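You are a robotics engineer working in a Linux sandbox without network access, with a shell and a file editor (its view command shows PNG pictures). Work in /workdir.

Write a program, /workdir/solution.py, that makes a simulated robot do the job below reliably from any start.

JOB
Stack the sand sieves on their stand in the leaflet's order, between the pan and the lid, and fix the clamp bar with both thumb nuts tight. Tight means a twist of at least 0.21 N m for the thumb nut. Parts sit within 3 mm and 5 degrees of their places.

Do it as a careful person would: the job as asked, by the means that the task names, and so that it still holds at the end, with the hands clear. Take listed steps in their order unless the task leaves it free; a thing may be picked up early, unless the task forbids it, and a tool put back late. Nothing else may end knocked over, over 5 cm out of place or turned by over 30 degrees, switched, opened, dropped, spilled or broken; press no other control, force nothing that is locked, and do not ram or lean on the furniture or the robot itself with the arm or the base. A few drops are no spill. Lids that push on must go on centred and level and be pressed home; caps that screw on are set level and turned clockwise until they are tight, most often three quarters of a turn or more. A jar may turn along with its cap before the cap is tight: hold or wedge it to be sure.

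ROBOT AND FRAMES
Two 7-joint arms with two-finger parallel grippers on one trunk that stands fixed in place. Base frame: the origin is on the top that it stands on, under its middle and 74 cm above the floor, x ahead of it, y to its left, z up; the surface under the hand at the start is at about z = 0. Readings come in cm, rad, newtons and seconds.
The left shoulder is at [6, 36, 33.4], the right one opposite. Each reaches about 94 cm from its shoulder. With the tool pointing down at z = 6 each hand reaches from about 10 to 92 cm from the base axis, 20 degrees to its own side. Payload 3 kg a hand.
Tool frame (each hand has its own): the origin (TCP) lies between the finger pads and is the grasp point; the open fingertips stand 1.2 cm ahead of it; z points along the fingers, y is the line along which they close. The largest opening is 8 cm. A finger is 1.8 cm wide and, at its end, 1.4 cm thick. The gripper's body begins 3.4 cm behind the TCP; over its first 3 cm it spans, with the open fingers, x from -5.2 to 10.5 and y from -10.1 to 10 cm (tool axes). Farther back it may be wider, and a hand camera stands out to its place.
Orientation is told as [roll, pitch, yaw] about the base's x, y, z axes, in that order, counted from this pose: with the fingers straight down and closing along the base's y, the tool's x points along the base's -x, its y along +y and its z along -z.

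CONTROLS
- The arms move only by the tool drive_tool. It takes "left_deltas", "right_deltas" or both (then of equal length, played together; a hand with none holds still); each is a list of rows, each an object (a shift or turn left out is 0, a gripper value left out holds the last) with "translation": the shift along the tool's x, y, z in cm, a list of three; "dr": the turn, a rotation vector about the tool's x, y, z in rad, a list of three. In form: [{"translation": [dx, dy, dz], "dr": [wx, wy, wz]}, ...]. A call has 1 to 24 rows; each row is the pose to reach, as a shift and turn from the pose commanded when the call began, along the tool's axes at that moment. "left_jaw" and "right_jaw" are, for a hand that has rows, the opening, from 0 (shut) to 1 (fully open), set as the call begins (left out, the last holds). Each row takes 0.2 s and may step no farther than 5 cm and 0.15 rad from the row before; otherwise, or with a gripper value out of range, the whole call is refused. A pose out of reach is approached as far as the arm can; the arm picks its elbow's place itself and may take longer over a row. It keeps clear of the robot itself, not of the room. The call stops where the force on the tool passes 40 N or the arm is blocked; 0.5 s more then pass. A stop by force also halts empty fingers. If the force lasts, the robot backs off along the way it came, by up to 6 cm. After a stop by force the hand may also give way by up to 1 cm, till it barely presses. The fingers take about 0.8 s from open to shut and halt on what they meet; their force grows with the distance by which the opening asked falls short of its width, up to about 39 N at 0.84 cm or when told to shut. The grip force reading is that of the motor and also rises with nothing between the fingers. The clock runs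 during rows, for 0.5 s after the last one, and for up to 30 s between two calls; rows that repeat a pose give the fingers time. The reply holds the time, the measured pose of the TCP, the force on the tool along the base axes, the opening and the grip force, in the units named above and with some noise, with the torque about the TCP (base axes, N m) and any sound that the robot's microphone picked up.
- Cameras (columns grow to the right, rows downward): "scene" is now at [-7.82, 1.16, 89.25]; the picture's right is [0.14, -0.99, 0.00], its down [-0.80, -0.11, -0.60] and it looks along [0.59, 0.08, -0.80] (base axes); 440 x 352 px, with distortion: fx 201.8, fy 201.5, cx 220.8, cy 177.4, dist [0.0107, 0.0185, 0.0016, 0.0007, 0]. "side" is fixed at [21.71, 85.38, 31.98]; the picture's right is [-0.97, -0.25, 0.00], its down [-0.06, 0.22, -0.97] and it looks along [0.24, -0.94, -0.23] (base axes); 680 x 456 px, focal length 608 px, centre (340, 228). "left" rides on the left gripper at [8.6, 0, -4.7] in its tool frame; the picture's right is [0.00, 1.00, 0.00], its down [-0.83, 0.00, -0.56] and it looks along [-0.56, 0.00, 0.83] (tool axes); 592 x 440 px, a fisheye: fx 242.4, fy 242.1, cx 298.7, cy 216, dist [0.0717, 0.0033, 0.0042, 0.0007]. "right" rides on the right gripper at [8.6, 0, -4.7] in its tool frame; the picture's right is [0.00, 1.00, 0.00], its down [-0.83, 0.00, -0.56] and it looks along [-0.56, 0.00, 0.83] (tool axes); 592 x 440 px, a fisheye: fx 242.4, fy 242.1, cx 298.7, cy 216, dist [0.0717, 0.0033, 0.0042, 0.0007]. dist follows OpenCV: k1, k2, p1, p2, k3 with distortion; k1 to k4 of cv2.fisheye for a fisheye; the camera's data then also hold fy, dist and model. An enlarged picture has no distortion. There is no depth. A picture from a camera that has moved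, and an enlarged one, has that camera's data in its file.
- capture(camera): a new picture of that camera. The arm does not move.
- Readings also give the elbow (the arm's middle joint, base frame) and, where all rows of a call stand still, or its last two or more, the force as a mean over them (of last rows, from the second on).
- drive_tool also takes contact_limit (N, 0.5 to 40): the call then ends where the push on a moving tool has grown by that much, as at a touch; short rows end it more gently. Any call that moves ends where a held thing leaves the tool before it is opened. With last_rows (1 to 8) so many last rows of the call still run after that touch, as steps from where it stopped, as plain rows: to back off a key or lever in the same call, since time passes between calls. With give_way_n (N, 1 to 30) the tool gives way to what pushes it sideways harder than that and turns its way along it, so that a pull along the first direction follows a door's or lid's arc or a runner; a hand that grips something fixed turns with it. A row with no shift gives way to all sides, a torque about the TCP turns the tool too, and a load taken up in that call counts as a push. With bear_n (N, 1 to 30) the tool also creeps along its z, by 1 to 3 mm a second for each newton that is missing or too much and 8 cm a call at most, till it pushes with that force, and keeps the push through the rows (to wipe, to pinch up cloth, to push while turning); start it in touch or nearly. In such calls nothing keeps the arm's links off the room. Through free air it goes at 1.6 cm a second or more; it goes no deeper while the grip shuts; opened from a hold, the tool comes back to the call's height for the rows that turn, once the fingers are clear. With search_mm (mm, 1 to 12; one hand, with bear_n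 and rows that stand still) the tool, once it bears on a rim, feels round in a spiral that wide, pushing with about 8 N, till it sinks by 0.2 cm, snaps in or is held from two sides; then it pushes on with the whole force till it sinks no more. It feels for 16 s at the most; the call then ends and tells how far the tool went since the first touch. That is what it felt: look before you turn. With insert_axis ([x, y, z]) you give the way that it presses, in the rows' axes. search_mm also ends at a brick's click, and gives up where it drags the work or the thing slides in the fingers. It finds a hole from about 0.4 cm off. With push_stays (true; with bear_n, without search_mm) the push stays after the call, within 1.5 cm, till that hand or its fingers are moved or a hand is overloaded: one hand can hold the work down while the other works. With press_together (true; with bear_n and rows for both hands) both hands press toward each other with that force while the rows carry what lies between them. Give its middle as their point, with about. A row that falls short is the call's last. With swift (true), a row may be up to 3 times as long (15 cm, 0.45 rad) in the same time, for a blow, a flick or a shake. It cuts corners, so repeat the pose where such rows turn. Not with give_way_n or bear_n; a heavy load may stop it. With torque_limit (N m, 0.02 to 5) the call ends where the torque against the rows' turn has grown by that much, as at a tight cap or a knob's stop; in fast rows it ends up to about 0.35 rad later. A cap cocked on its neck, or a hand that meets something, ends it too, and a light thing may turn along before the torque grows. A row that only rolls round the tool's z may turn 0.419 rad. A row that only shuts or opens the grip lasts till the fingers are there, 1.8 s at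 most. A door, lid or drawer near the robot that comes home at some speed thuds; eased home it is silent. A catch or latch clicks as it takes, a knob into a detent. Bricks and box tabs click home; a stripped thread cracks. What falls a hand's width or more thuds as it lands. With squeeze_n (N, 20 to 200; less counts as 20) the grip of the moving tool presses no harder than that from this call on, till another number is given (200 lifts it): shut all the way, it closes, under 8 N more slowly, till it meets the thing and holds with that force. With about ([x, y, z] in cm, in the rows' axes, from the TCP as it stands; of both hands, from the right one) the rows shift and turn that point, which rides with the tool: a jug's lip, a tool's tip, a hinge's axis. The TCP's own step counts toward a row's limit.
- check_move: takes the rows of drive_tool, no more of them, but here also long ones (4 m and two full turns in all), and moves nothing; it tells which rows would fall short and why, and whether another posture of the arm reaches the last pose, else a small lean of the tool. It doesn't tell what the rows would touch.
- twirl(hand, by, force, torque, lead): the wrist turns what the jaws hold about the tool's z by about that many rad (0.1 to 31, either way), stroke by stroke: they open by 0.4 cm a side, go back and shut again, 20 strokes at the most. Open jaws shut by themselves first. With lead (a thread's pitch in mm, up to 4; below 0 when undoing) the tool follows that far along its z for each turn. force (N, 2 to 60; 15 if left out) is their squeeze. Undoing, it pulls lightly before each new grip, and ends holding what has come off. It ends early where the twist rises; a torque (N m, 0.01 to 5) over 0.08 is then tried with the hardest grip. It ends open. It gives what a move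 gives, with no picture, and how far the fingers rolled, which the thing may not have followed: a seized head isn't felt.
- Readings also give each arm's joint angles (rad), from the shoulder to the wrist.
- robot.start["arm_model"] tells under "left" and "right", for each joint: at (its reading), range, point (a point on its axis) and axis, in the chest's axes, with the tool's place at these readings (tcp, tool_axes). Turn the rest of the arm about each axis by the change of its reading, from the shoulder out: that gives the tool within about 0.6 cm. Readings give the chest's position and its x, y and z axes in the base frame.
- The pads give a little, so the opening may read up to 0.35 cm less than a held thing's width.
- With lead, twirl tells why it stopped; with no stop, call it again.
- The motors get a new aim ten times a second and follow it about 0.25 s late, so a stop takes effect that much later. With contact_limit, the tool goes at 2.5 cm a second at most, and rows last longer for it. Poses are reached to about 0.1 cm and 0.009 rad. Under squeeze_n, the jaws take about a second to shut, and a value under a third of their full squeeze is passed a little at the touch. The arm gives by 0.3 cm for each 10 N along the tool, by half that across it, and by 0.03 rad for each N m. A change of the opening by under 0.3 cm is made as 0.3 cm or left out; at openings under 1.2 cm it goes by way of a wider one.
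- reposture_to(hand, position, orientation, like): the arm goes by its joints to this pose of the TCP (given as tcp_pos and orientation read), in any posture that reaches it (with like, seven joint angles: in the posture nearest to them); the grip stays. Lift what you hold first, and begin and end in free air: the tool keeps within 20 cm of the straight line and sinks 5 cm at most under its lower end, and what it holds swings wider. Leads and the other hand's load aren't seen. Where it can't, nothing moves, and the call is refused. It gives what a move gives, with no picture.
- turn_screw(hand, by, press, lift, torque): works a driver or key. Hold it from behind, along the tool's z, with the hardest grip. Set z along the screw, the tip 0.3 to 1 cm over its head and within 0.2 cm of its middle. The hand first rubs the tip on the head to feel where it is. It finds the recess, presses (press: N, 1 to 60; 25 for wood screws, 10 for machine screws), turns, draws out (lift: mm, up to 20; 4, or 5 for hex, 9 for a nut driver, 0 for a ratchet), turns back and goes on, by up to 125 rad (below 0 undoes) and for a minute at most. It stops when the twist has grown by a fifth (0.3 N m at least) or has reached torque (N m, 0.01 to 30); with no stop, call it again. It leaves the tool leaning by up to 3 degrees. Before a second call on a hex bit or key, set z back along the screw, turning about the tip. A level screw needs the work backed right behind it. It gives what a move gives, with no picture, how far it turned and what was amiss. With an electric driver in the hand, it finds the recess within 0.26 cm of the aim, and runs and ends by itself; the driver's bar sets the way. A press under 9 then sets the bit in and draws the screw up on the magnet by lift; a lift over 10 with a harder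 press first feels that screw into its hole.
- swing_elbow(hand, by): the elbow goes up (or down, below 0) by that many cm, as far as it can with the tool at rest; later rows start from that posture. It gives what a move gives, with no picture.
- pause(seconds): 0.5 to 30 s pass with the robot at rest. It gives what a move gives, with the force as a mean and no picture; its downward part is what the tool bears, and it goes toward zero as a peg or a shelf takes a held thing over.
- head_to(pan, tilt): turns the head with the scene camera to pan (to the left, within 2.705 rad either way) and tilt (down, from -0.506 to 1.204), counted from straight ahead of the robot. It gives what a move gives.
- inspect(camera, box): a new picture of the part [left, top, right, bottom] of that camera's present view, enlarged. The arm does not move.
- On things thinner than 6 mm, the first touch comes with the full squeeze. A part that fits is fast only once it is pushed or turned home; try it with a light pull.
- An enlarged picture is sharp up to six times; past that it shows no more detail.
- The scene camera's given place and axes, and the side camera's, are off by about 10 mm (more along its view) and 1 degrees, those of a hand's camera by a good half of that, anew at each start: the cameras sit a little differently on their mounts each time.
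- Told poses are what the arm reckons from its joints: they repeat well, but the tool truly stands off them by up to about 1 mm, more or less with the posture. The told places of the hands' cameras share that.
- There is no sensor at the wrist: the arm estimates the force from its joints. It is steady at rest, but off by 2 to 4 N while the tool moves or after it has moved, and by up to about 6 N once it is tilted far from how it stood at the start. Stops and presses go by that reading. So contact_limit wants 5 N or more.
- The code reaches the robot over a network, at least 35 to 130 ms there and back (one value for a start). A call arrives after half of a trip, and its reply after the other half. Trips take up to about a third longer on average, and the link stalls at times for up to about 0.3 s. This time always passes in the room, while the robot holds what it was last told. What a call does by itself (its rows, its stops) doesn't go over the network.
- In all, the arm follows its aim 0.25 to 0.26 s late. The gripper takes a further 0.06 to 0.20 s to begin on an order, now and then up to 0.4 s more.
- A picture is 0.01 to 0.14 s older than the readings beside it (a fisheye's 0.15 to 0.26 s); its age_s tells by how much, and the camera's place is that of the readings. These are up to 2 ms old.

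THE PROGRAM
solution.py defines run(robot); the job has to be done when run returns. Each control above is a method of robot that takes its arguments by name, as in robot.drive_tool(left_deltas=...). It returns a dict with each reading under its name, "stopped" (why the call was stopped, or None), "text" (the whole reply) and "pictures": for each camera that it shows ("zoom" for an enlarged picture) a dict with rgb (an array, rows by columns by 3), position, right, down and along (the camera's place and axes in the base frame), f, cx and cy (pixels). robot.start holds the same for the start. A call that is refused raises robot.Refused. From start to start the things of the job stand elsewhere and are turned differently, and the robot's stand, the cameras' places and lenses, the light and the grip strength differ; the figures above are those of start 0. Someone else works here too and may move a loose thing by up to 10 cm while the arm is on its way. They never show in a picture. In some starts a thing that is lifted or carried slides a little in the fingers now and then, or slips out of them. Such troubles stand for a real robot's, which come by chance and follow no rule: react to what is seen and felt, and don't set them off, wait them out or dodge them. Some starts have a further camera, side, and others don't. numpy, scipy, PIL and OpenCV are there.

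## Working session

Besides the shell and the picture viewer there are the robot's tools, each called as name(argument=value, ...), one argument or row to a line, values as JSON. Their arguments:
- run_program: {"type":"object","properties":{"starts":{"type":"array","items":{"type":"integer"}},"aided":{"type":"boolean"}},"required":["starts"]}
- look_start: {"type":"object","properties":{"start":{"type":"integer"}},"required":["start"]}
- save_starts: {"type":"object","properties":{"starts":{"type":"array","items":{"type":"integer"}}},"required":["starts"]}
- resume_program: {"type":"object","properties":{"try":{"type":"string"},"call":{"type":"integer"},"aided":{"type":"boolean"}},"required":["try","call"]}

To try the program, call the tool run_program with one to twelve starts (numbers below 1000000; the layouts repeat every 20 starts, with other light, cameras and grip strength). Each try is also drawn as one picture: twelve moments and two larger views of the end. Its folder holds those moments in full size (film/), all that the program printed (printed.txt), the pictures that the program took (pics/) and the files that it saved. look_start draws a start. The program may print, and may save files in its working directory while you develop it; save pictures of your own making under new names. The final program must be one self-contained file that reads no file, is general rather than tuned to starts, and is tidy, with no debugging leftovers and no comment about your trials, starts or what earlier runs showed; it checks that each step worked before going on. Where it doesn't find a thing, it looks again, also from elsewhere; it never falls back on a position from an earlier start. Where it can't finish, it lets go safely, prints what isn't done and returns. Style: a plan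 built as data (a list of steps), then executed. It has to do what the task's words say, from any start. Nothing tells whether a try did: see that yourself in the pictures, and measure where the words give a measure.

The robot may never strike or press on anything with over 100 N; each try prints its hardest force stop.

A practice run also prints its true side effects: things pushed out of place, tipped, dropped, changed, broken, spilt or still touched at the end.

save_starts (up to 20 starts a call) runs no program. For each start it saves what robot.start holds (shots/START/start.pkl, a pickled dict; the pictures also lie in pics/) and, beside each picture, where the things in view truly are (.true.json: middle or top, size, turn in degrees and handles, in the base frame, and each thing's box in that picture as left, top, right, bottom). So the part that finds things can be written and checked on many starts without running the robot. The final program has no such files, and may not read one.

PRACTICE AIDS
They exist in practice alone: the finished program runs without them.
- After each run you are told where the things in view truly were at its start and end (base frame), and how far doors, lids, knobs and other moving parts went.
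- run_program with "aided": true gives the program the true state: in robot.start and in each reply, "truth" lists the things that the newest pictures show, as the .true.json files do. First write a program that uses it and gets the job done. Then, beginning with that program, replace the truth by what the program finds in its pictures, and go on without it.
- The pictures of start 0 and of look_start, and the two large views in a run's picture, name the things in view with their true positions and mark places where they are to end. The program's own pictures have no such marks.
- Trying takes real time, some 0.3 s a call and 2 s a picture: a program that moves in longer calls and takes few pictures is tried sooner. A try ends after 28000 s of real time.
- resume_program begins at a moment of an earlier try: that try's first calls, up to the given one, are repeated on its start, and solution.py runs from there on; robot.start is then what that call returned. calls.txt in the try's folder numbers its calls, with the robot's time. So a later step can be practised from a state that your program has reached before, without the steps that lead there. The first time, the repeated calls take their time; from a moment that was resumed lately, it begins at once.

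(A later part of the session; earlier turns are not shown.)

```bash
cd /workdir && cat src/d_motion.py src/e_arm.py
```

```text
# ---------------------------------------------------------------- planning the arms' moves

HAND_SPHERES = np.array([(0, y, -6.5, 3.0) for y in (-7.2, -3.6, 0, 3.6, 7.2)]
                        + [(8.6, 0, -5.4, 2.2), (5.5, 0, -6.0, 2.2), (-3.2, 0, -7.0, 2.0), (0, 0, -12.5, 4.8),
                           (0, -4.2, -0.3, 1.5), (0, 4.2, -0.3, 1.5)])
COLUMN_RADIUS, COLUMN_TOP, MAST_RADIUS = 10.0, 30.0, 8.0
HOUSING = 7.5                   # how far a motor's housing stands out sideways from its joint


def turns(axis, angles):
    """The rotation matrices about one axis by an array of angles."""
    skew, angles = np.cross(np.eye(3), axis), np.asarray(angles)[..., None, None]
    return np.eye(3) + np.sin(angles) * skew + (1 - np.cos(angles)) * (skew @ skew)


def angle_about(axis, start, end):
    along = (start @ axis) * (end @ axis)
    return np.arctan2(np.cross(start, end) @ axis, np.sum(start * end, -1) - along)


def two_turns(outer, inner, start, end):
    """The two pairs of angles about crossing axes that take start to end; NaN where there are none."""
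    cosine, normal = outer @ inner, np.cross(outer, inner)
    u = (end @ outer - cosine * (start @ inner)) / (1 - cosine ** 2)
    v = (start @ inner - cosine * (end @ outer)) / (1 - cosine ** 2)
    rest = (np.sum(start * start, -1) - u * u - v * v - 2 * u * v * cosine) / (normal @ normal)
    rest = np.sqrt(np.where(rest >= 0, rest, np.nan))
    halfway = [u[:, None] * outer + v[:, None] * inner + side * rest[:, None] * normal for side in (1, -1)]
    return [(angle_about(outer, middle, end), angle_about(inner, start, middle)) for middle in halfway]


class Chain:
    """The joints of an arm. Its methods take arrays of postures, seven angles each."""

    def __init__(self, model, chest):
        self.rest = np.array(model["at"])
        self.low, self.high = np.array(model["range"]).T
        self.points = carry(chest, model["point"])
        self.axes = np.array([unit(chest[:3, :3] @ axis) for axis in model["axis"]])
        self.rest_tool = chest @ pose(model["tcp"], np.array(model["tool_axes"]).T)
        self.shoulder, self.elbow, self.wrist = self.points[[0, 3, 4]]
        self.shunned = []           # postures in which something has gone wrong
        forearm = self.axes[4] * (self.axes[4] @ (self.elbow - self.wrist))
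        self.arm_spheres = [(2, (self.shoulder + self.points[2]) / 2, 7.5), (2, self.points[2], 7.0),
                            *[(2, self.elbow + side * 5.5 * self.axes[3], 6.0) for side in (-1, 1)],
                            *[(3, self.wrist + share * forearm, 7.0) for share in (1, 0.66, 0.33, 0)],
                            *[(4, self.wrist + side * HOUSING * self.axes[5], 5.0) for side in (-1, 1)],
                            (6, carry(self.rest_tool, [0, 0, -21]), 5.5)]

    def links(self, joints):
        """How each link has moved from where it was at rest."""
        moved = [np.eye(4)]
        for k in range(7):
            step = np.zeros((*np.shape(joints)[:-1], 4, 4))
            step[..., :3, :3], step[..., 3, 3] = turns(self.axes[k], joints[..., k] - self.rest[k]), 1
            step[..., :3, 3] = self.points[k] - step[..., :3, :3] @ self.points[k]
            moved.append(moved[-1] @ step)
        return moved[1:]

    def tool(self, joints):
        return self.links(joints)[6] @ self.rest_tool

    def spheres(self, joints, load=()):
        """Centres and radii of spheres that fill the arm, the hand and its load."""
        links = self.links(joints)
        spheres = self.arm_spheres + [(6, carry(self.rest_tool, s[:3]), s[3]) for s in [*HAND_SPHERES, *load]]
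        centres = [links[k][..., :3, :3] @ centre + links[k][..., :3, 3] for k, centre, _ in spheres]
        return np.stack(centres, -2), np.array([radius for _, _, radius in spheres])

    def own_gaps(self, joints, centres):
        """From the spheres' centres to the arm's column; for the wrist's housings, to those of the shoulder."""
        gaps = gap_to_post(centres, self.shoulder, COLUMN_RADIUS, COLUMN_TOP) + 1
        housing = HOUSING * turns(self.axes[0], joints[..., 0] - self.rest[0]) @ self.axes[1]
        housings = self.shoulder + np.stack([-housing, housing], -2)
        gaps[..., :6], gaps[..., 8:10] = np.inf, np.linalg.norm(centres[..., 8:10, :] - housings, axis=-1) - 7.5
        return gaps

    def postures(self, target):
        """Postures that put the tool at the target, over the whole range of the last joint."""
        axes, last = self.axes, np.arange(self.low[6], self.high[6], 0.02)
        moved = target @ np.linalg.inv(self.rest_tool)
        hand = moved[:3, :3] @ turns(axes[6], self.rest[6] - last)
        inward = self.shoulder - carry(moved, self.points[6]) - hand @ (self.wrist - self.points[6])
        lower, upper = self.wrist - self.elbow, self.shoulder - self.elbow
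        cosine = (lower @ lower + upper @ upper - np.sum(inward ** 2, 1)) / np.sqrt(4 * (lower @ lower) * (upper @ upper))
        bend = angle_about(axes[3], lower, upper)
        fourth = bend - np.sign(bend) * np.arccos(np.where(np.abs(cosine) <= 1, cosine, np.nan))
        found = []
        for fifth, sixth in two_turns(axes[4], axes[5], np.einsum("nji,nj->ni", hand, inward),
                                      turns(axes[3], -fourth) @ upper - lower):
            upper_arm = hand @ turns(axes[5], -sixth) @ turns(axes[4], -fifth) @ turns(axes[3], -fourth)
            for first, second in two_turns(axes[0], axes[1], np.tile(axes[2], (len(last), 1)), upper_arm @ axes[2]):
                third = angle_about(axes[2], axes[1],
                                    turns(axes[1], -second) @ turns(axes[0], -first) @ upper_arm @ axes[1])
                found.append(self.rest + np.c_[first, second, third, fourth, fifth, sixth, last - self.rest[6]])
        middle = (self.low + self.high) / 2
        found = middle + wrap(np.vstack(found) - middle)
        return found[self.margin(found) > 0]

    def margin(self, joints):
        return np.minimum(joints - self.low, self.high - joints).min(-1)

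    def roll_room(self, joints):
        """How far the last joint can roll the tool clockwise."""
        return self.high[6] - joints[6] if self.axes[6] @ self.rest_tool[:3, 2] > 0 else joints[6] - self.low[6]


def gap_to_post(centres, middle, radius, top):
    aside, above = np.linalg.norm(centres[..., :2] - middle[:2], axis=-1) - radius, centres[..., 2] - top
    return np.where((aside > 0) & (above > 0), np.hypot(aside, above), np.maximum(aside, above))


@dataclass
class Room:
    """What an arm has to keep clear of. The floor stays high until the things on the table are known."""
    right: float
    left: float
    front: float
    floor: float = LEAFLET_TOP + 1
    stand: np.ndarray = None
    leaflet: np.ndarray = None
    other_arm: tuple = None

    def on_stand(self, place):
        return self.stand is not None and apart(place, self.stand) < (ROD_OFFSET + 1 if place[2, 3] > 15 else 2.5)

    def clearance(self, chain, joints, load=()):
        centres, radii = chain.spheres(joints, load)
        gaps = [centres[..., 2] - self.floor, chain.own_gaps(joints, centres),
                gap_to_post(centres, np.zeros(2), MAST_RADIUS, 100),
                gap_to_post(centres, chain.shoulder * [1, -1, 1], COLUMN_RADIUS + 5, COLUMN_TOP + 12),
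                centres[..., 1] - self.right, self.left - centres[..., 1], self.front - centres[..., 0]]
        if self.stand is not None:
            gaps += [gap_to_post(centres, carry(self.stand, [x, 0, 0]), radius, STUD_TOP)
                     for x, radius in ((-ROD_OFFSET, ROD_RADIUS), (0, PAN.radius), (ROD_OFFSET, ROD_RADIUS))]
        if self.leaflet is not None:
            behind, aside, up = np.moveaxis(carry(np.linalg.inv(self.leaflet), centres), -1, 0)
            front = up * np.sin(LEAFLET_LEAN) - behind * np.cos(LEAFLET_LEAN)
            faces = np.maximum(front, up - LEAFLET_TOP), np.abs(aside) - LEAFLET_HALF
            gaps.append(np.hypot(*np.maximum(faces, 0)) + np.minimum(np.maximum(*faces), 0))
        if self.other_arm is not None:
            gaps += [np.linalg.norm(centres - centre, axis=-1) - radius - 1 for centre, radius in zip(*self.other_arm)]
        return (np.min(gaps, 0) - radii).min(-1)


def plan_posture(chain, room, start, way, load=()):
    """The best posture at the first pose of a way along which the tool is then driven, and its cost.

    Only the first pose has to keep above the floor; a way that ends on the stand may enter it.
    """
    first = joints = chain.postures(way[0])
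    if not len(first):
        return None, np.inf
    ease = np.minimum((chain.margin(first) - 0.05) / 0.2, (room.clearance(chain, first, load) - 0.5) / 3)
    close = replace(room, floor=-10, stand=None if room.on_stand(way[-1]) else room.stand)
    for target in way[1:]:
        following = chain.postures(target)
        if not len(following):
            return None, np.inf
        change = np.abs(joints[:, None] - following).max(2)
        joints = following[change.argmin(1)]
        ease = np.min([ease, (chain.margin(joints) - 0.05) / 0.2, (close.clearance(chain, joints) - 0.5) / 3,
                       np.where(change.min(1) < 0.9, 1, -1)], 0)
    awkward = first[:, :5] ** 2 @ [0.05, 0.15, 0.05, 0, 0.05]
    awkward += sum(1.2 * np.exp(-np.sum((joints - shunned) ** 2, 1)) for shunned in chain.shunned)
    costs = np.where(ease > 0, 1 - np.sqrt(np.clip(ease, 0, 1)) + awkward + 0.03 * np.abs(first - start).sum(1), np.inf)
    return first[costs.argmin()], costs.min()


def plan_route(chain, room, start, goal, load, random):
    """Postures to pass through on a clear way from start to goal, or None."""
    ends = room.clearance(chain, np.array([start, goal]), load)
    shares = np.linspace(0, 1, 12)[:, None]
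    wanted = np.interp(np.arange(36), [0, 6, 29, 35], [min(ends[0], 3), 3, 3, min(ends[1], 3)])

    def judge(vias):
        stops = np.concatenate([np.broadcast_to(start, vias[:, :1].shape), vias,
                                np.broadcast_to(goal, vias[:, :1].shape)], 1)
        path = np.concatenate([stops[:, [k]] * (1 - shares) + stops[:, [k + 1]] * shares for k in range(3)], 1)
        gaps, tool = room.clearance(chain, path, load), chain.tool(path)
        sunk = tool[:, [0, -1], 2, 3].min(1, keepdims=True) - tool[..., 2, 3]
        travel = np.linalg.norm(np.diff(tool[..., :3, 3], axis=1), axis=2).sum(1)
        costs = (np.sum(np.maximum(wanted - gaps, 0) ** 2 + np.maximum(sunk - 1, 0) ** 2, 1) + 0.03 * travel
                 + 0.3 * np.sum(np.diff(stops, axis=1) ** 2, (1, 2)) + 2 * (1 + tool[..., 2, 2]).mean(1))
        return costs, (gaps - wanted).min(1), gaps.min(1)

    straight = np.linspace(start, goal, 4)[1:-1]
    if judge(straight[None])[1][0] > -0.7:
        return [goal]
    for first_spread in (0.3, 0.5, 0.8):
        middle, spread = straight, first_spread
        for _ in range(14):
            tries = np.clip(middle + spread * random.normal(size=(120, 2, 7)), chain.low + 0.07, chain.high - 0.07)
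            best = tries[np.argsort(judge(tries)[0])[:16]]
            middle, spread = best.mean(0), 0.4 * spread + 0.7 * best.std(0)
        if judge(best[:1])[2][0] > min(ends.min() - 0.3, 1.5):
            return [*best[0], goal]
    return None


# ---------------------------------------------------------------- the arms


class Arm:
    """An arm with its hand camera. aim is the pose last commanded, tool the one last read."""

    def __init__(self, robot, side):
        start = robot.start
        self.robot, self.side, self.sign = robot, side, 1 if side == "left" else -1
        self.chain = Chain(start["arm_model"][side], pose(start["chest position"], np.array(start["chest axes"]).T))
        self.read(start)
        self.aim, self.first_tool, self.lens = self.tool, self.tool, View(start["pictures"][side])
        self.mount = np.zeros(6)
        self.held = None
        self.way_out = []
        self.parked = self.at_rest = False

    def read(self, reply):
        def reading(name):
            return np.array(reply[f"{self.side}_{name}"])

        axes = Rotation.from_euler("xyz", reading("orientation")).as_matrix() @ FINGERS_DOWN
        self.tool, self.joints = pose(reading("tcp_pos"), axes), reading("joint angles")
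        self.opening, self.force = float(reading("opening")), reading("force")
        return reply

    def rows_to(self, target, step=3.0):
        shift, twist = carry(np.linalg.inv(self.aim), target[:3, 3]), turn_between(self.aim, target)
        count = int(np.clip(np.ceil(max(np.linalg.norm(shift) / step, np.linalg.norm(twist) / 0.12)), 1, 24))
        return {f"{self.side}_deltas": [{"translation": (shift * k / count).tolist(), "dr": (twist * k / count).tolist()}
                                        for k in range(1, count + 1)]}

    def can_drive(self, target):
        return "fall short" not in self.robot.check_move(**self.rows_to(target))["text"]

    def drive(self, target, step=3.0, **options):
        """Moves the tool straight to the target. Tells why it stopped early, if it did."""
        reply = self.read(self.robot.drive_tool(**self.rows_to(target, step), **options))
        self.parked = self.at_rest = False
        if "out of reach" in reply["text"] and np.linalg.norm((self.tool - target)[:3, 3]) > 0.3:
            self.aim = self.tool
            raise Trouble(f"the {self.side} arm fell short of {target[:3, 3].round(1)}")
        self.aim = self.tool if reply["stopped"] else target
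        return reply["stopped"]

    def glide(self, target, limit=10):
        """Moves the tool straight to the target, where nothing should be in the way."""
        stopped = self.drive(target, **({"contact_limit": limit} if limit else {}))
        if stopped:
            raise Trouble(f"the {self.side} hand stopped at {self.tool[:3, 3].round(1)}: {stopped}")

    def wait(self, seconds=0.5):
        self.read(self.robot.pause(seconds=seconds))
        self.at_rest = True

    def set_jaws(self, width, rows=4):
        still = [{"translation": [0, 0, 0]}] * rows
        self.read(self.robot.drive_tool(**{f"{self.side}_deltas": still, f"{self.side}_jaw": min(width / 8, 1.0)}))

    def grips(self, part):
        return abs(self.opening - part.width() + 0.1) < 0.45

    def press(self, force, roll=0.0, **options):
        """Bears down with that force, and rolls the tool clockwise as far as asked or as the wrist allows."""
        roll = min(roll, max(0.0, self.chain.roll_room(self.joints) - 0.15))
        rows = [{"dr": [0, 0, angle]} for angle in np.linspace(0, roll, 4 + int(roll / 0.3))[1:]]
        self.read(self.robot.drive_tool(**{f"{self.side}_deltas": rows}, bear_n=force, **options))
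        self.aim, self.at_rest = self.tool, False

    def twirl(self, angle, torque):
        """Screws what is between the jaws; tells whether the twist rose to that torque."""
        reply = self.read(self.robot.twirl(hand=self.side, by=float(np.clip(angle, -30, 30)), torque=torque,
                                           lead=float(np.copysign(10 * THREAD_PITCH, angle))))
        self.aim, self.at_rest = self.tool, False
        return "rose to the torque" in (reply["stopped"] or "")

    def swing(self, joints, target=None, halvings=3):
        """Goes by the joints to a posture, in halves where the tool's path bows or the whole move is refused."""
        path = self.chain.tool(np.linspace(self.joints, joints, 9))[:, :3, 3]
        bow = np.linalg.norm(path - np.linspace(path[0], path[-1], 9), axis=1).max()
        target = self.chain.tool(joints) if target is None else target
        orientation = Rotation.from_matrix(target[:3, :3] @ FINGERS_DOWN).as_euler("xyz")
        reply = None
        if bow < 12 and path[:, 2].min() > path[[0, -1], 2].min() - 3:
            with suppress(self.robot.Refused):
                reply = self.read(self.robot.reposture_to(hand=self.side, position=target[:3, 3].tolist(),
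                                                          orientation=orientation.tolist(), like=joints.tolist()))
        if reply is None and not halvings:
            raise NoRoute(f"the {self.side} arm can't go by its joints to {target[:3, 3].round(1)}")
        if reply is None:
            self.swing((self.joints + joints) / 2, None, halvings - 1)
            return self.swing(joints, target, halvings - 1)
        self.parked = self.at_rest = False
        self.aim = self.tool if reply["stopped"] else target
        if reply["stopped"]:
            raise Trouble(f"the {self.side} arm stopped at {self.tool[:3, 3].round(1)}: {reply['stopped']}")

    def load(self):
        """Spheres in the tool's frame that fill the part that is held."""
        return self.held.kind.spheres() if self.held else ()

    def posts(self):
        """The fingers, as upright cylinders that hide what is behind them."""
        tips = carry(self.tool, [[0, side * (self.opening / 2 + 0.9), 1.2] for side in (-1, 1)])
        return [(x, y, 1.2, z, z + 5) for x, y, z in tips]

    def look(self, middle=None, radius=None):
        """The camera's whole view, or an enlarged one of level circles round one or more points."""
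        if not self.at_rest:
            self.wait()
        if middle is None:
            return View(self.robot.capture(camera=self.side)["pictures"][self.side], self.mount)
        outline = np.vstack([circle(radius, z, count=16)[:, :3] + point
                             for z in (-0.5, 0.5) for point in np.atleast_2d(middle)])
        pixels = self.lens.remount(self.mount).project(carry(self.first_tool @ np.linalg.inv(self.tool), outline))
        corner = np.clip(pixels.min(0), 0, self.lens.size - 40)
        box = [*corner, *np.clip(pixels.max(0), corner + 40, self.lens.size)]
        reply = self.robot.inspect(camera=self.side, box=[int(value) for value in box])
        return View(reply["pictures"]["zoom"], self.mount)


def calibrate(sightings):
    """The camera's mount that makes views of the stand agree, the stand's pose and the share of edges that match.

    For each pose of the hand, sightings holds a list of (view, edges, the stand's pose as that view alone shows it).
    """
    def like(group):
        return [other for other in sightings if abs(wrap(yaw_of(other[0][2]) - yaw_of(group[0][2]))) < 0.1]

    sightings = max(map(like, sightings), key=len, default=[])
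    if len(sightings) < 4:
        return None, None, 0
    first = at_height(sightings[0][0][2], 0)
    numbers, views, models, alone = zip(*[(number, *seen) for number, group in enumerate(sightings) for seen in group])

    def stand_at(values):
        return nudged(first, [*values[6:9], 0, 0, values[9]])

    def places(values):
        """The stand as each view should show it, given that the hand stands a little off its told poses."""
        for view in views:
            view.remount(values[:6])
        return [shifted(stand_at(values), values[10:].reshape(-1, 3)[number]) for number in numbers]

    def traces_at(poses):
        return [EdgeTrace(view, edges, place, GREY, 0.08, hiding(rod_posts(place)) if edges is STAND_EDGES else None)
                for view, edges, place in zip(views, models, poses)]

    def misses(values):
        return np.concatenate([trace.misses(place) / trace.scale for trace, place in zip(traces, places(values))])

    spread = np.array([0.8] * 3 + [0.02] * 3 + [3, 3, 0.03, 0.1] + [0.03] * 3 * len(sightings))
    values, traces = np.zeros(len(spread)), traces_at(alone)
    for tolerance in (0.6, 0.1, 0.03):
        values = settle(misses, values, spread, tolerance)
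    traces = traces_at(places(values))
    values = settle(misses, values, spread, 0.03)
    shares = [trace.agreement(place) for trace, place, edges in zip(traces, places(values), models) if edges is STAND_EDGES]
    say('  cal', values[:3], np.degrees(values[3:6]), stand_at(values)[:3, 3], np.abs(values[10:]).max(), numbers, np.array(shares))
    return values[:6], stand_at(values), min(shares)
```

```bash
cd /workdir && sed -n 1,380p src/f_job.py
```

```text
# ---------------------------------------------------------------- the job

TRAVEL_FLOOR = 3.8
WALL_MARGIN = 2.5               # a wall may stand at any edge of the table
HOVER = 24.0
JAW_ROOM = 1.8
PASSING_ANGLES = np.radians([-28.5, 28.5, 151.5, 208.5])    # off the line of the rods, at which a hand fits between them
CALIBRATION_VIEWS = [(-100, 0, 0, 24), (-10, 12, 0, 30), (0, -2, 12, 27), (10, 0, 0, 33), (90, 0, 0, 24), (180, 0, 0, 24)]
LOOKOUTS = [(37, 28, 180), (36, 22, 0), (38, 4, 180), (40, 45, 180), (46, 30, 90)]
LEANS = np.radians([-12, 40])   # the least and the most at which a hand clears the table
UPSIDE_DOWN = np.radians(155)   # a part that swivels more in one hand is passed to the other
MEETING_PLACES = list(product((32, 42, 52), (-24, -12, 0, 12, 24), (44, 52)))
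PALM = [*product((-4.4, 0, 5, 9.7), (-3, 0, 3), [-4.2]), *product((-2.2, 2.2), (-9, -6, 6, 9), [-4.2])]
SEATED, SEATED_TILT = 0.2, np.radians(4.5)
PLAY = 0.05                     # of a part in the rim below it
LEAD_IN = 0.42                  # how far a nut sinks onto its stud before the thread begins
STARTING_ROLL = 2.0
TORQUES = (0.35, 0.28, 0.24)    # N m; the next one is asked for where the pads slip on a seated nut


def righting_angles(place):
    """Headings and leans at which to grip a tumbled part, each with a cost by how far from upright that leaves it."""
    up = place[:3, 2]
    for heading in np.arctan2(up[1], up[0]) + np.radians(np.arange(0, 360, 15)):
        askew, tilt = abs(np.cross(bearing(heading), up)[2]), np.arctan2(up @ bearing(heading), up[2])
        for lean in np.unique(np.clip([0, -tilt, wrap(np.pi - tilt)], *LEANS)) if askew < 0.2 else ():
            swivel = wrap(tilt + lean)
            rest = np.pi + 0.5 - abs(swivel) if abs(swivel) > UPSIDE_DOWN else abs(swivel - np.clip(swivel, *LEANS))
            yield heading, lean, 3 * rest + 4 * askew + 0.3 * abs(lean)


def cheapest(options, failure):
    """Of options that each begin with their cost, the rest of the best one."""
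    best = min(options, key=lambda option: option[0], default=[np.inf])
    if not np.isfinite(best[0]):
        raise Trouble(failure)
    return best[1:]


class Job:
    def __init__(self, robot):
        self.robot = robot
        self.left, self.right = self.arms = [Arm(robot, side) for side in ("left", "right")]
        left, right = (View(robot.start["pictures"][arm.side]) for arm in self.arms)
        self.room = Room(right=WALL_MARGIN - table_reach(right, bearing(-np.pi / 2), 50),
                         left=table_reach(left, bearing(np.pi / 2), 50) - WALL_MARGIN,
                         front=min(table_reach(view, bearing(0), 62) for view in (left, right)) - WALL_MARGIN)
        self.parkings = {arm: self.plan_parking(arm) for arm in self.arms}
        self.random = np.random.default_rng(0)
        self.wanted = [PAN, *SIEVES.values(), LID, BAR, NUT, NUT]   # the first is the one in work
        self.stack = []
        self.loose = []
        self.stud_sides = (1, -1)
        self.homes = []                                             # parts as they lay before they were picked up
        self.handled = set()                                        # kinds of parts that may lie in any attitude

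    # ---- getting about

    def other(self, arm):
        return self.right if arm is self.left else self.left

    def busy_arm(self):
        return min(self.right, self.left, key=lambda arm: (arm.held is None, arm.parked))

    def plan_parking(self, arm):
        place = downward((36, np.clip(46 * arm.sign, self.room.right + 17, self.room.left - 17), 50), np.pi)
        return plan_posture(arm.chain, self.room, arm.joints, [place])[0], place

    def plan_way(self, arm, way, load=None):
        """The posture in which to begin a way, and its cost, with the other arm parked."""
        other = self.other(arm)
        room = replace(self.room, other_arm=other.chain.spheres(self.parkings[other][0]))
        return plan_posture(arm.chain, room, arm.joints, way, arm.load() if load is None else load)

    def back_out(self, arm):
        while arm.way_out:
            arm.glide(arm.way_out[-1], None)
            arm.way_out.pop()

    def swing_to(self, arm, joints, target):
        self.back_out(arm)
        other = self.other(arm)
        room = replace(self.room, other_arm=other.chain.spheres(other.joints, other.load()))
        for _ in range(3):
            route = plan_route(arm.chain, room, arm.joints, joints, arm.load(), self.random)
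            if route:
                with suppress(NoRoute):
                    for via in route[:-1]:
                        arm.swing(via)
                    return arm.swing(joints, target)
        raise NoRoute(f"the {arm.side} arm found no clear route to {target[:3, 3].round(1)}")

    def park(self, arm):
        if not arm.parked:
            self.swing_to(arm, *self.parkings[arm])
            arm.parked = True

    def travel(self, arm, joints, target):
        self.park(self.other(arm))
        self.swing_to(arm, joints, target)

    def visit(self, arm, target):
        """Takes the hand to a pose in free air; tells whether it got there."""
        joints, cost = self.plan_way(arm, [target])
        try:
            if np.isfinite(cost):
                self.travel(arm, joints, target)
        except NoRoute:
            return False
        return np.isfinite(cost)

    def clear_hands(self):
        for arm in self.arms:
            self.back_out(arm)
            if arm.aim[2, 3] < self.room.floor + 8:
                arm.glide(at_height(arm.aim, self.room.floor + 8), None)
        for arm in self.arms:
            self.park(arm)

    # ---- finding things

    def stack_top(self):
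        return STAND_TOP + sum(kind.rise for kind in self.stack)

    def nut_seat(self, number):
        return self.room.stand @ pose([self.stud_sides[number] * ROD_OFFSET, 0, self.stack_top() + NUT.rise])

    def seat(self):
        """Where the part in work is to sit."""
        if self.wanted[0] is NUT:
            return self.nut_seat(2 - self.wanted.count(NUT))
        return at_height(self.room.stand, self.stack_top() + self.wanted[0].rise)

    def search_stand(self):
        arm, known, stack_top = self.busy_arm(), self.room.stand, self.stack and self.stack_top()
        places = [] if known is None else [known @ downward((0, 3 * side, 30), side * np.pi / 2) for side in (-1, 1)]
        places += [downward((x, y * arm.sign, 33), np.radians(heading)) for x, y, heading in
                   [(38, 4, 180), (36, 0, 0), *LOOKOUTS]]
        for place in places:
            if self.visit(arm, place):
                stand, agreement = find_stand(arm.look(), carry(place, [-3, 0, 0]), 24, stack_top)
                if agreement > 0.4:
                    stand, agreement = find_stand(arm.look(carry(stand, 2 * UP), 9), stand[:2, 3], 3, stack_top)
                if agreement > 0.6:
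                    yaw = yaw_of(stand) if known is None else yaw_of(known) + wrap(yaw_of(stand) - yaw_of(known), np.pi)
                    self.room.stand, self.room.floor = level([*stand[:2, 3], 0], yaw), TRAVEL_FLOOR
                    return
        raise Trouble("the stand is nowhere to be seen")

    def sight_stand(self, arm):
        """Views of the stand's foot and studs by the camera as told, in the form that calibrate takes."""
        view = arm.look(carry(self.room.stand, 2 * UP), 7.5).remount(np.zeros(6))
        stand, agreement = find_stand(view, self.room.stand[:2, 3], 3)
        seen = [(view, STAND_EDGES, stand)]
        for side in (-1, 1) if agreement > 0.6 else ():
            guess = carry(stand, [side * ROD_OFFSET, 0, STUD_TOP])
            view = arm.look(guess, 1.5).remount(np.zeros(6))
            stud = find_stud(view, guess)
            if stud is not None:
                seen.append((view, STUD_EDGES + [side * ROD_OFFSET, 0, STUD_TOP, 0, 0, 0, 0, 0], shifted(stand, stud - guess)))
        return seen if agreement > 0.6 else None

    def calibrate_camera(self, side):
        """Finds how a hand's camera sits, from views of the stand all round and from aside."""
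        arm = getattr(self, side)
        middle = self.room.stand[:3, 3]
        inward = np.arctan2(*(arm.chain.shoulder - middle)[1::-1])
        places = [downward(middle + turn(UP * inward) @ [nearer, -aside * arm.sign, z], inward + np.radians(heading) * arm.sign)
                  for heading, nearer, aside, z in CALIBRATION_VIEWS]
        sightings = [seen for seen in (self.sight_stand(arm) for place in places if self.visit(arm, place)) if seen]
        mount, stand, agreement = calibrate(sightings)
        if agreement < 0.6:
            raise Trouble(f"the {arm.side} camera's views of the stand do not agree")
        arm.mount, self.room.stand = mount, at_height(stand, 0)
        self.stud_sides = (1, -1) if carry(np.linalg.inv(stand), self.right.chain.shoulder)[0] > 0 else (-1, 1)

    def study_leaflet(self):
        arm = self.right
        for y in (-6, -22, 10):
            facing = downward((40, y, 36), np.pi) @ pose(axes=turn([0, -0.6, 0]))
            if self.visit(arm, facing):
                leaflet, score = find_leaflet(arm.look())
                drawings = on_leaflet(leaflet, *np.transpose(LEAFLET_SIEVE_CELLS))
                order = read_leaflet(arm.look(drawings, 4), leaflet) if score > 0.25 else None
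                if order:
                    self.room.leaflet, self.wanted[1:1 + len(order)] = leaflet, [SIEVES[colour] for colour in order]
                    return
        raise Trouble("the leaflet could not be read")

    def may_lie_at(self, place):
        behind, aside, _ = carry(np.linalg.inv(self.room.leaflet), place[:3, 3])
        return apart(place, self.room.stand) > 4 and (behind < 0 or abs(aside) > LEAFLET_HALF)

    def look_closely(self, arm, part, margin=1.5):
        """Measures a part anew; tells whether it still lies about where it was."""
        kind, posts = part.kind, [*arm.posts(), *rod_posts(self.room.stand)]
        if part.tumbled:
            view = arm.look(part.waist(), kind.radius + 2)
            part.pose, share, _ = fit_tumbled([view], kind, part.pose, posts)
            say('  refit', kind.name, '%.2f' % share, part.pose[:3, 3], '%.0f' % np.degrees(tilt_of(part.pose)))
            return share > 0.25 and looks_like(view, kind, part.pose)
        view = arm.look(part.outline(), kind.radius + margin)
        place = find_part(view, kind, part.pose, margin, posts)
        if place is not None:
            if kind in SIEVES.values():
                heading, seen = label_heading(view, place)
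                if seen or not part.label_seen:
                    place, part.label_seen = place @ level((0, 0, 0), heading - np.pi / 2 - yaw_of(place)), seen
                else:
                    place = place @ level((0, 0, 0), yaw_of(part.pose) - yaw_of(place))
            part.pose = place
        return place is not None

    def missing(self, kind):
        return sum(part.kind is kind for part in self.loose) < self.wanted.count(kind)

    def is_new(self, part):
        """Whether a part is still missing, and is not one of its colour that has been noted already."""
        return self.missing(part.kind) and all(np.linalg.norm((other.outline() - part.waist())[:, :2], axis=1).min() > 1.5
                                               for other in self.loose if other.kind.colour == part.kind.colour)

    def survey(self, arm, whole):
        """Notes the missing parts that a view shows upright."""
        middle = carry(arm.tool, [-3, 0, 0])[:2]
        for kind in [kind for kind in dict.fromkeys(self.wanted) if self.missing(kind) and kind not in self.handled]:
            for guess in candidates(whole, kind, middle, min(26, arm.tool[2, 3] + 6), kind.lying_top, 8):
                part = Part(kind, guess)
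                if (self.missing(kind) and self.may_lie_at(guess) and looks_like(whole, kind, guess, 0.15)
                        and self.look_closely(arm, part) and self.is_new(part)):
                    self.loose.append(part)

    def second_view(self, arm, part, first):
        """A view of a part from well aside of a first one, and from where the rods don't hide it; or None."""
        def merit(place):
            camera = place @ pose([8.6, 0, 0])
            return min(apart(camera, first.camera), 12) + min(apart(camera, self.room.stand), 15) - apart(place, part.pose) / 4

        over = at_height(part.pose, max(HOVER, part.pose[2, 3] + 14))[:3, 3]
        places = [downward(over + aside * bearing(heading), heading)
                  for aside, heading in product((0, 10), np.radians(np.arange(0, 360, 45)))]
        if any(self.visit(arm, place) for place in sorted(places, key=merit, reverse=True)):
            return arm.look(part.waist(), part.kind.radius + 2.5)
        return None

    def survey_tumbled(self, arm, guesses, floor):
        """Notes those of the guessed parts, in whatever attitude, that two views show lying on a floor."""
        posts = rod_posts(self.room.stand)
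        for part, view in [(part, arm.look(part.waist(), part.kind.radius + 2.5)) for part in guesses]:
            part.pose = find_tumbled([view], part.kind, part.pose, 2, posts) if self.is_new(part) else None
            second = part.pose is not None and self.is_new(part) and self.second_view(arm, part, view)
            part.pose = find_tumbled([view, second], part.kind, part.pose, 2, posts) if second else None
            if part.pose is not None and floor - 0.7 < part.lowest() < floor + 4.5:
                part.tumbled = tilt_of(part.pose) > SEATED_TILT
                self.loose.append(part)

    def search_part(self, kind):
        """Looks for a part from one place after another, beginning on the side where its board lies."""
        first = self.left if kind in SIEVES.values() else self.right
        for (x, y, heading), arm in product(LOOKOUTS, (first, self.other(first))):
            if self.visit(arm, downward((x, y * arm.sign, 28), np.radians(heading) * arm.sign)):
                whole = arm.look()
                self.survey(arm, whole)
                if kind in self.handled:
                    parts = [Part(kind, guess) for guess in tumbled_candidates(whole, kind, carry(arm.tool, [-3, 0, 0]))]
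                    self.survey_tumbled(arm, [part for part in parts if self.may_lie_at(part.pose) and self.is_new(part)][:6], 0)
                if any(part.kind is kind for part in self.loose):
                    return
        self.handled |= {kind} - {BAR}
        raise Trouble(f"the {kind.name} is nowhere to be seen")

    # ---- picking up

    def ways_to_seat(self, seat, kind):
        """The tool's ways down to where a part is to sit."""
        angles = {BAR: (0, np.pi), NUT: np.radians(np.arange(0, 360, 30))}.get(kind, PASSING_ANGLES)
        ends = [downward(seat[:3, 3] - UP * kind.grip_depth, yaw_of(seat) + angle) for angle in angles]
        rolls = np.linspace(0, STARTING_ROLL, 4) if kind is NUT else [0]
        return [[at_height(end, HOVER), *[end @ level((0, 0, 0), roll) for roll in rolls]] for end in ends]

    def grasp_of(self, part, tool):
        """The pose, turned like that tool, for gripping an upright part at its top or a tumbled one by its waist."""
        axes = tool[:3, :3]
        if not part.tumbled:
            return pose(part.pose[:3, 3] - UP * part.kind.grip_depth, axes)
        floor = max(part.lowest(), self.stack_top() * self.room.on_stand(part.pose))
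        tips = part.waist()[2] + 1.2 * axes[2, 2] - 0.9 * abs(axes[2, 0])
        return pose(part.waist() - axes[:, 2] * max(0.55, (tips - floor - 0.3) / axes[2, 2]), axes)

    def ways_down(self, arm, part, grasp):
        """Ways down to a grasp on the table, each with a cost; none where the open hand has no room."""
        hand = carry(grasp, [*PALM, *[(0, side * (part.width() + JAW_ROOM + 1.6) / 2, 0) for side in (-1, 1)]])
        posts = [(point, other.kind.radius, point[2]) for other in self.loose if other is not part for point in other.outline()]
        posts += [(point, 2, STAND_TOP) for point in carry(self.room.stand, STAND_BORDER)]
        room = min(3, *[gap_to_post(hand, *post).min() for post in posts])
        outward, cost = (grasp[:3, 3] - arm.chain.shoulder) * [1, 1, 0], 0.2 * (3 - room)
        high, low, lowest = (at_height(grasp, z + max(0, grasp[2, 3] - 3.6)) for z in (10.5, 7.7, 6.3))
        if room < 1.2:
            return []
        if np.linalg.norm(outward) < 21.5:
            return [([shifted(low, 22.5 * unit(outward) - outward), lowest, grasp], cost)]
        return [([high, grasp], cost), ([low, grasp], cost + 0.2)]

    def ways_to_grasp(self, arm, part):
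        """Ways down to a loose part, each with a cost."""
        kind, yaw = part.kind, yaw_of(part.pose)
        if self.room.on_stand(part.pose):
            seat = level(part.pose[:3, 3], yaw if kind is BAR else yaw_of(self.room.stand))
            grasps = [self.grasp_of(part, way[0]) for way in self.ways_to_seat(seat, kind)]
            return [([at_height(grasp, HOVER), grasp], 3 * abs(grasp[:3, 1] @ part.pose[:3, 2])) for grasp in grasps]
        if part.tumbled:
            angles = righting_angles(part.pose)
        elif kind is BAR:
            angles = [(yaw, 0, 0), (yaw + np.pi, 0, 0)]
        else:
            labelled = kind in SIEVES.values()
            angles = [(heading, 0, 1.5 * labelled) for heading in np.radians(np.arange(0, 360, 20))]
            angles += [(yaw + angle, 0, 0) for angle in PASSING_ANGLES if labelled]
        return [(way, cost + more) for heading, lean, cost in angles
                for way, more in self.ways_down(arm, part, self.grasp_of(part, downward((0, 0, 0), heading, lean)))]

    def plan_grasp(self, kind):
        """The arm, part, posture and way that serve best to fetch a part of this kind for its seat."""
        options = []
        for arm in self.arms:
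            seating = min(self.plan_way(arm, way, kind.spheres())[1] for way in self.ways_to_seat(self.seat(), kind))
            for part in [part for part in self.loose if part.kind is kind and np.isfinite(seating)]:
                stretch = max(0, np.linalg.norm((part.pose[:3, 3] - arm.chain.shoulder)[:2]) - 45) / 20
                for way, cost in self.ways_to_grasp(arm, part):
                    joints, effort = self.plan_way(arm, way, kind.spheres())
                    options.append((seating + stretch + cost + effort, arm, part, joints, way))
        return cheapest(options, f"no hand can take the {kind.name} from where it lies to its place")

    def follow(self, arm, joints, way):
        """Takes the hand along a way, up to its last pose but one."""
        self.travel(arm, joints, way[0])
        for before, above in zip(way, way[1:-1]):
            arm.way_out.append(before)
            arm.glide(above, None)

    def reach_over(self, kind):
        """Brings a hand over a part of this kind and gives the arm, the part and the pose of the grasp."""
        for _ in range(6):
            if not any(part.kind is kind for part in self.loose):
                self.search_part(kind)
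            arm, part, joints, way = self.plan_grasp(kind)
            self.follow(arm, joints, way)
            arm.set_jaws(part.width() + JAW_ROOM, 1)
            planned = part.pose
            if not self.look_closely(arm, part):
                self.loose.clear()
                continue
            turns_along = kind is BAR or not (part.tumbled or self.room.on_stand(planned))
            twist = wrap(yaw_of(part.pose) - yaw_of(planned), np.pi) * turns_along
            slope = np.cross(UP, part.pose[:3, 2]) * (kind is BAR)
            grasp = self.grasp_of(part, nudged(way[-1], np.r_[0, 0, 0, UP * twist + slope]))
            if apart(part.pose, planned) < 1.0 and abs(twist) < 0.2 and arm.can_drive(grasp):
                return arm, part, grasp
        raise Trouble(f"no hand got over the {kind.name}")

    def grip(self, arm, part, grasp):
        """Lowers the open fingers round a part and shuts them."""
        kind, above = part.kind, at_height(grasp, arm.aim[2, 3])
        arm.glide(above, None)
        arm.way_out.append(above)
        arm.glide(grasp)
        if not self.look_closely(arm, part, 0.8) or apart(self.grasp_of(part, grasp), grasp) > 0.7:
            raise Trouble(f"the {kind.name} is not between the fingers")
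        arm.glide(shifted(arm.aim, (self.grasp_of(part, grasp) - arm.tool)[:3, 3]))
        self.handled |= {kind} - {BAR}
        arm.set_jaws(0, 5)
        if not arm.grips(part):
            shut_to = arm.opening
            arm.set_jaws(part.width() + JAW_ROOM)
            raise Trouble(f"the fingers shut to {shut_to} cm on the {kind.name}")
        inside = np.linalg.inv(arm.tool) @ part.pose
        yaw = yaw_of(FINGERS_DOWN @ inside[:3, :3])
        yaw -= wrap(yaw, np.pi) if kind is BAR else 0
        axes = turn([0, -swivel_of(inside) * part.tumbled, 0]) @ FINGERS_DOWN @ turn(UP * yaw)
        arm.held, part.in_hand = part, pose(inside[:3, 3] * [1, 0, 1], axes)
```

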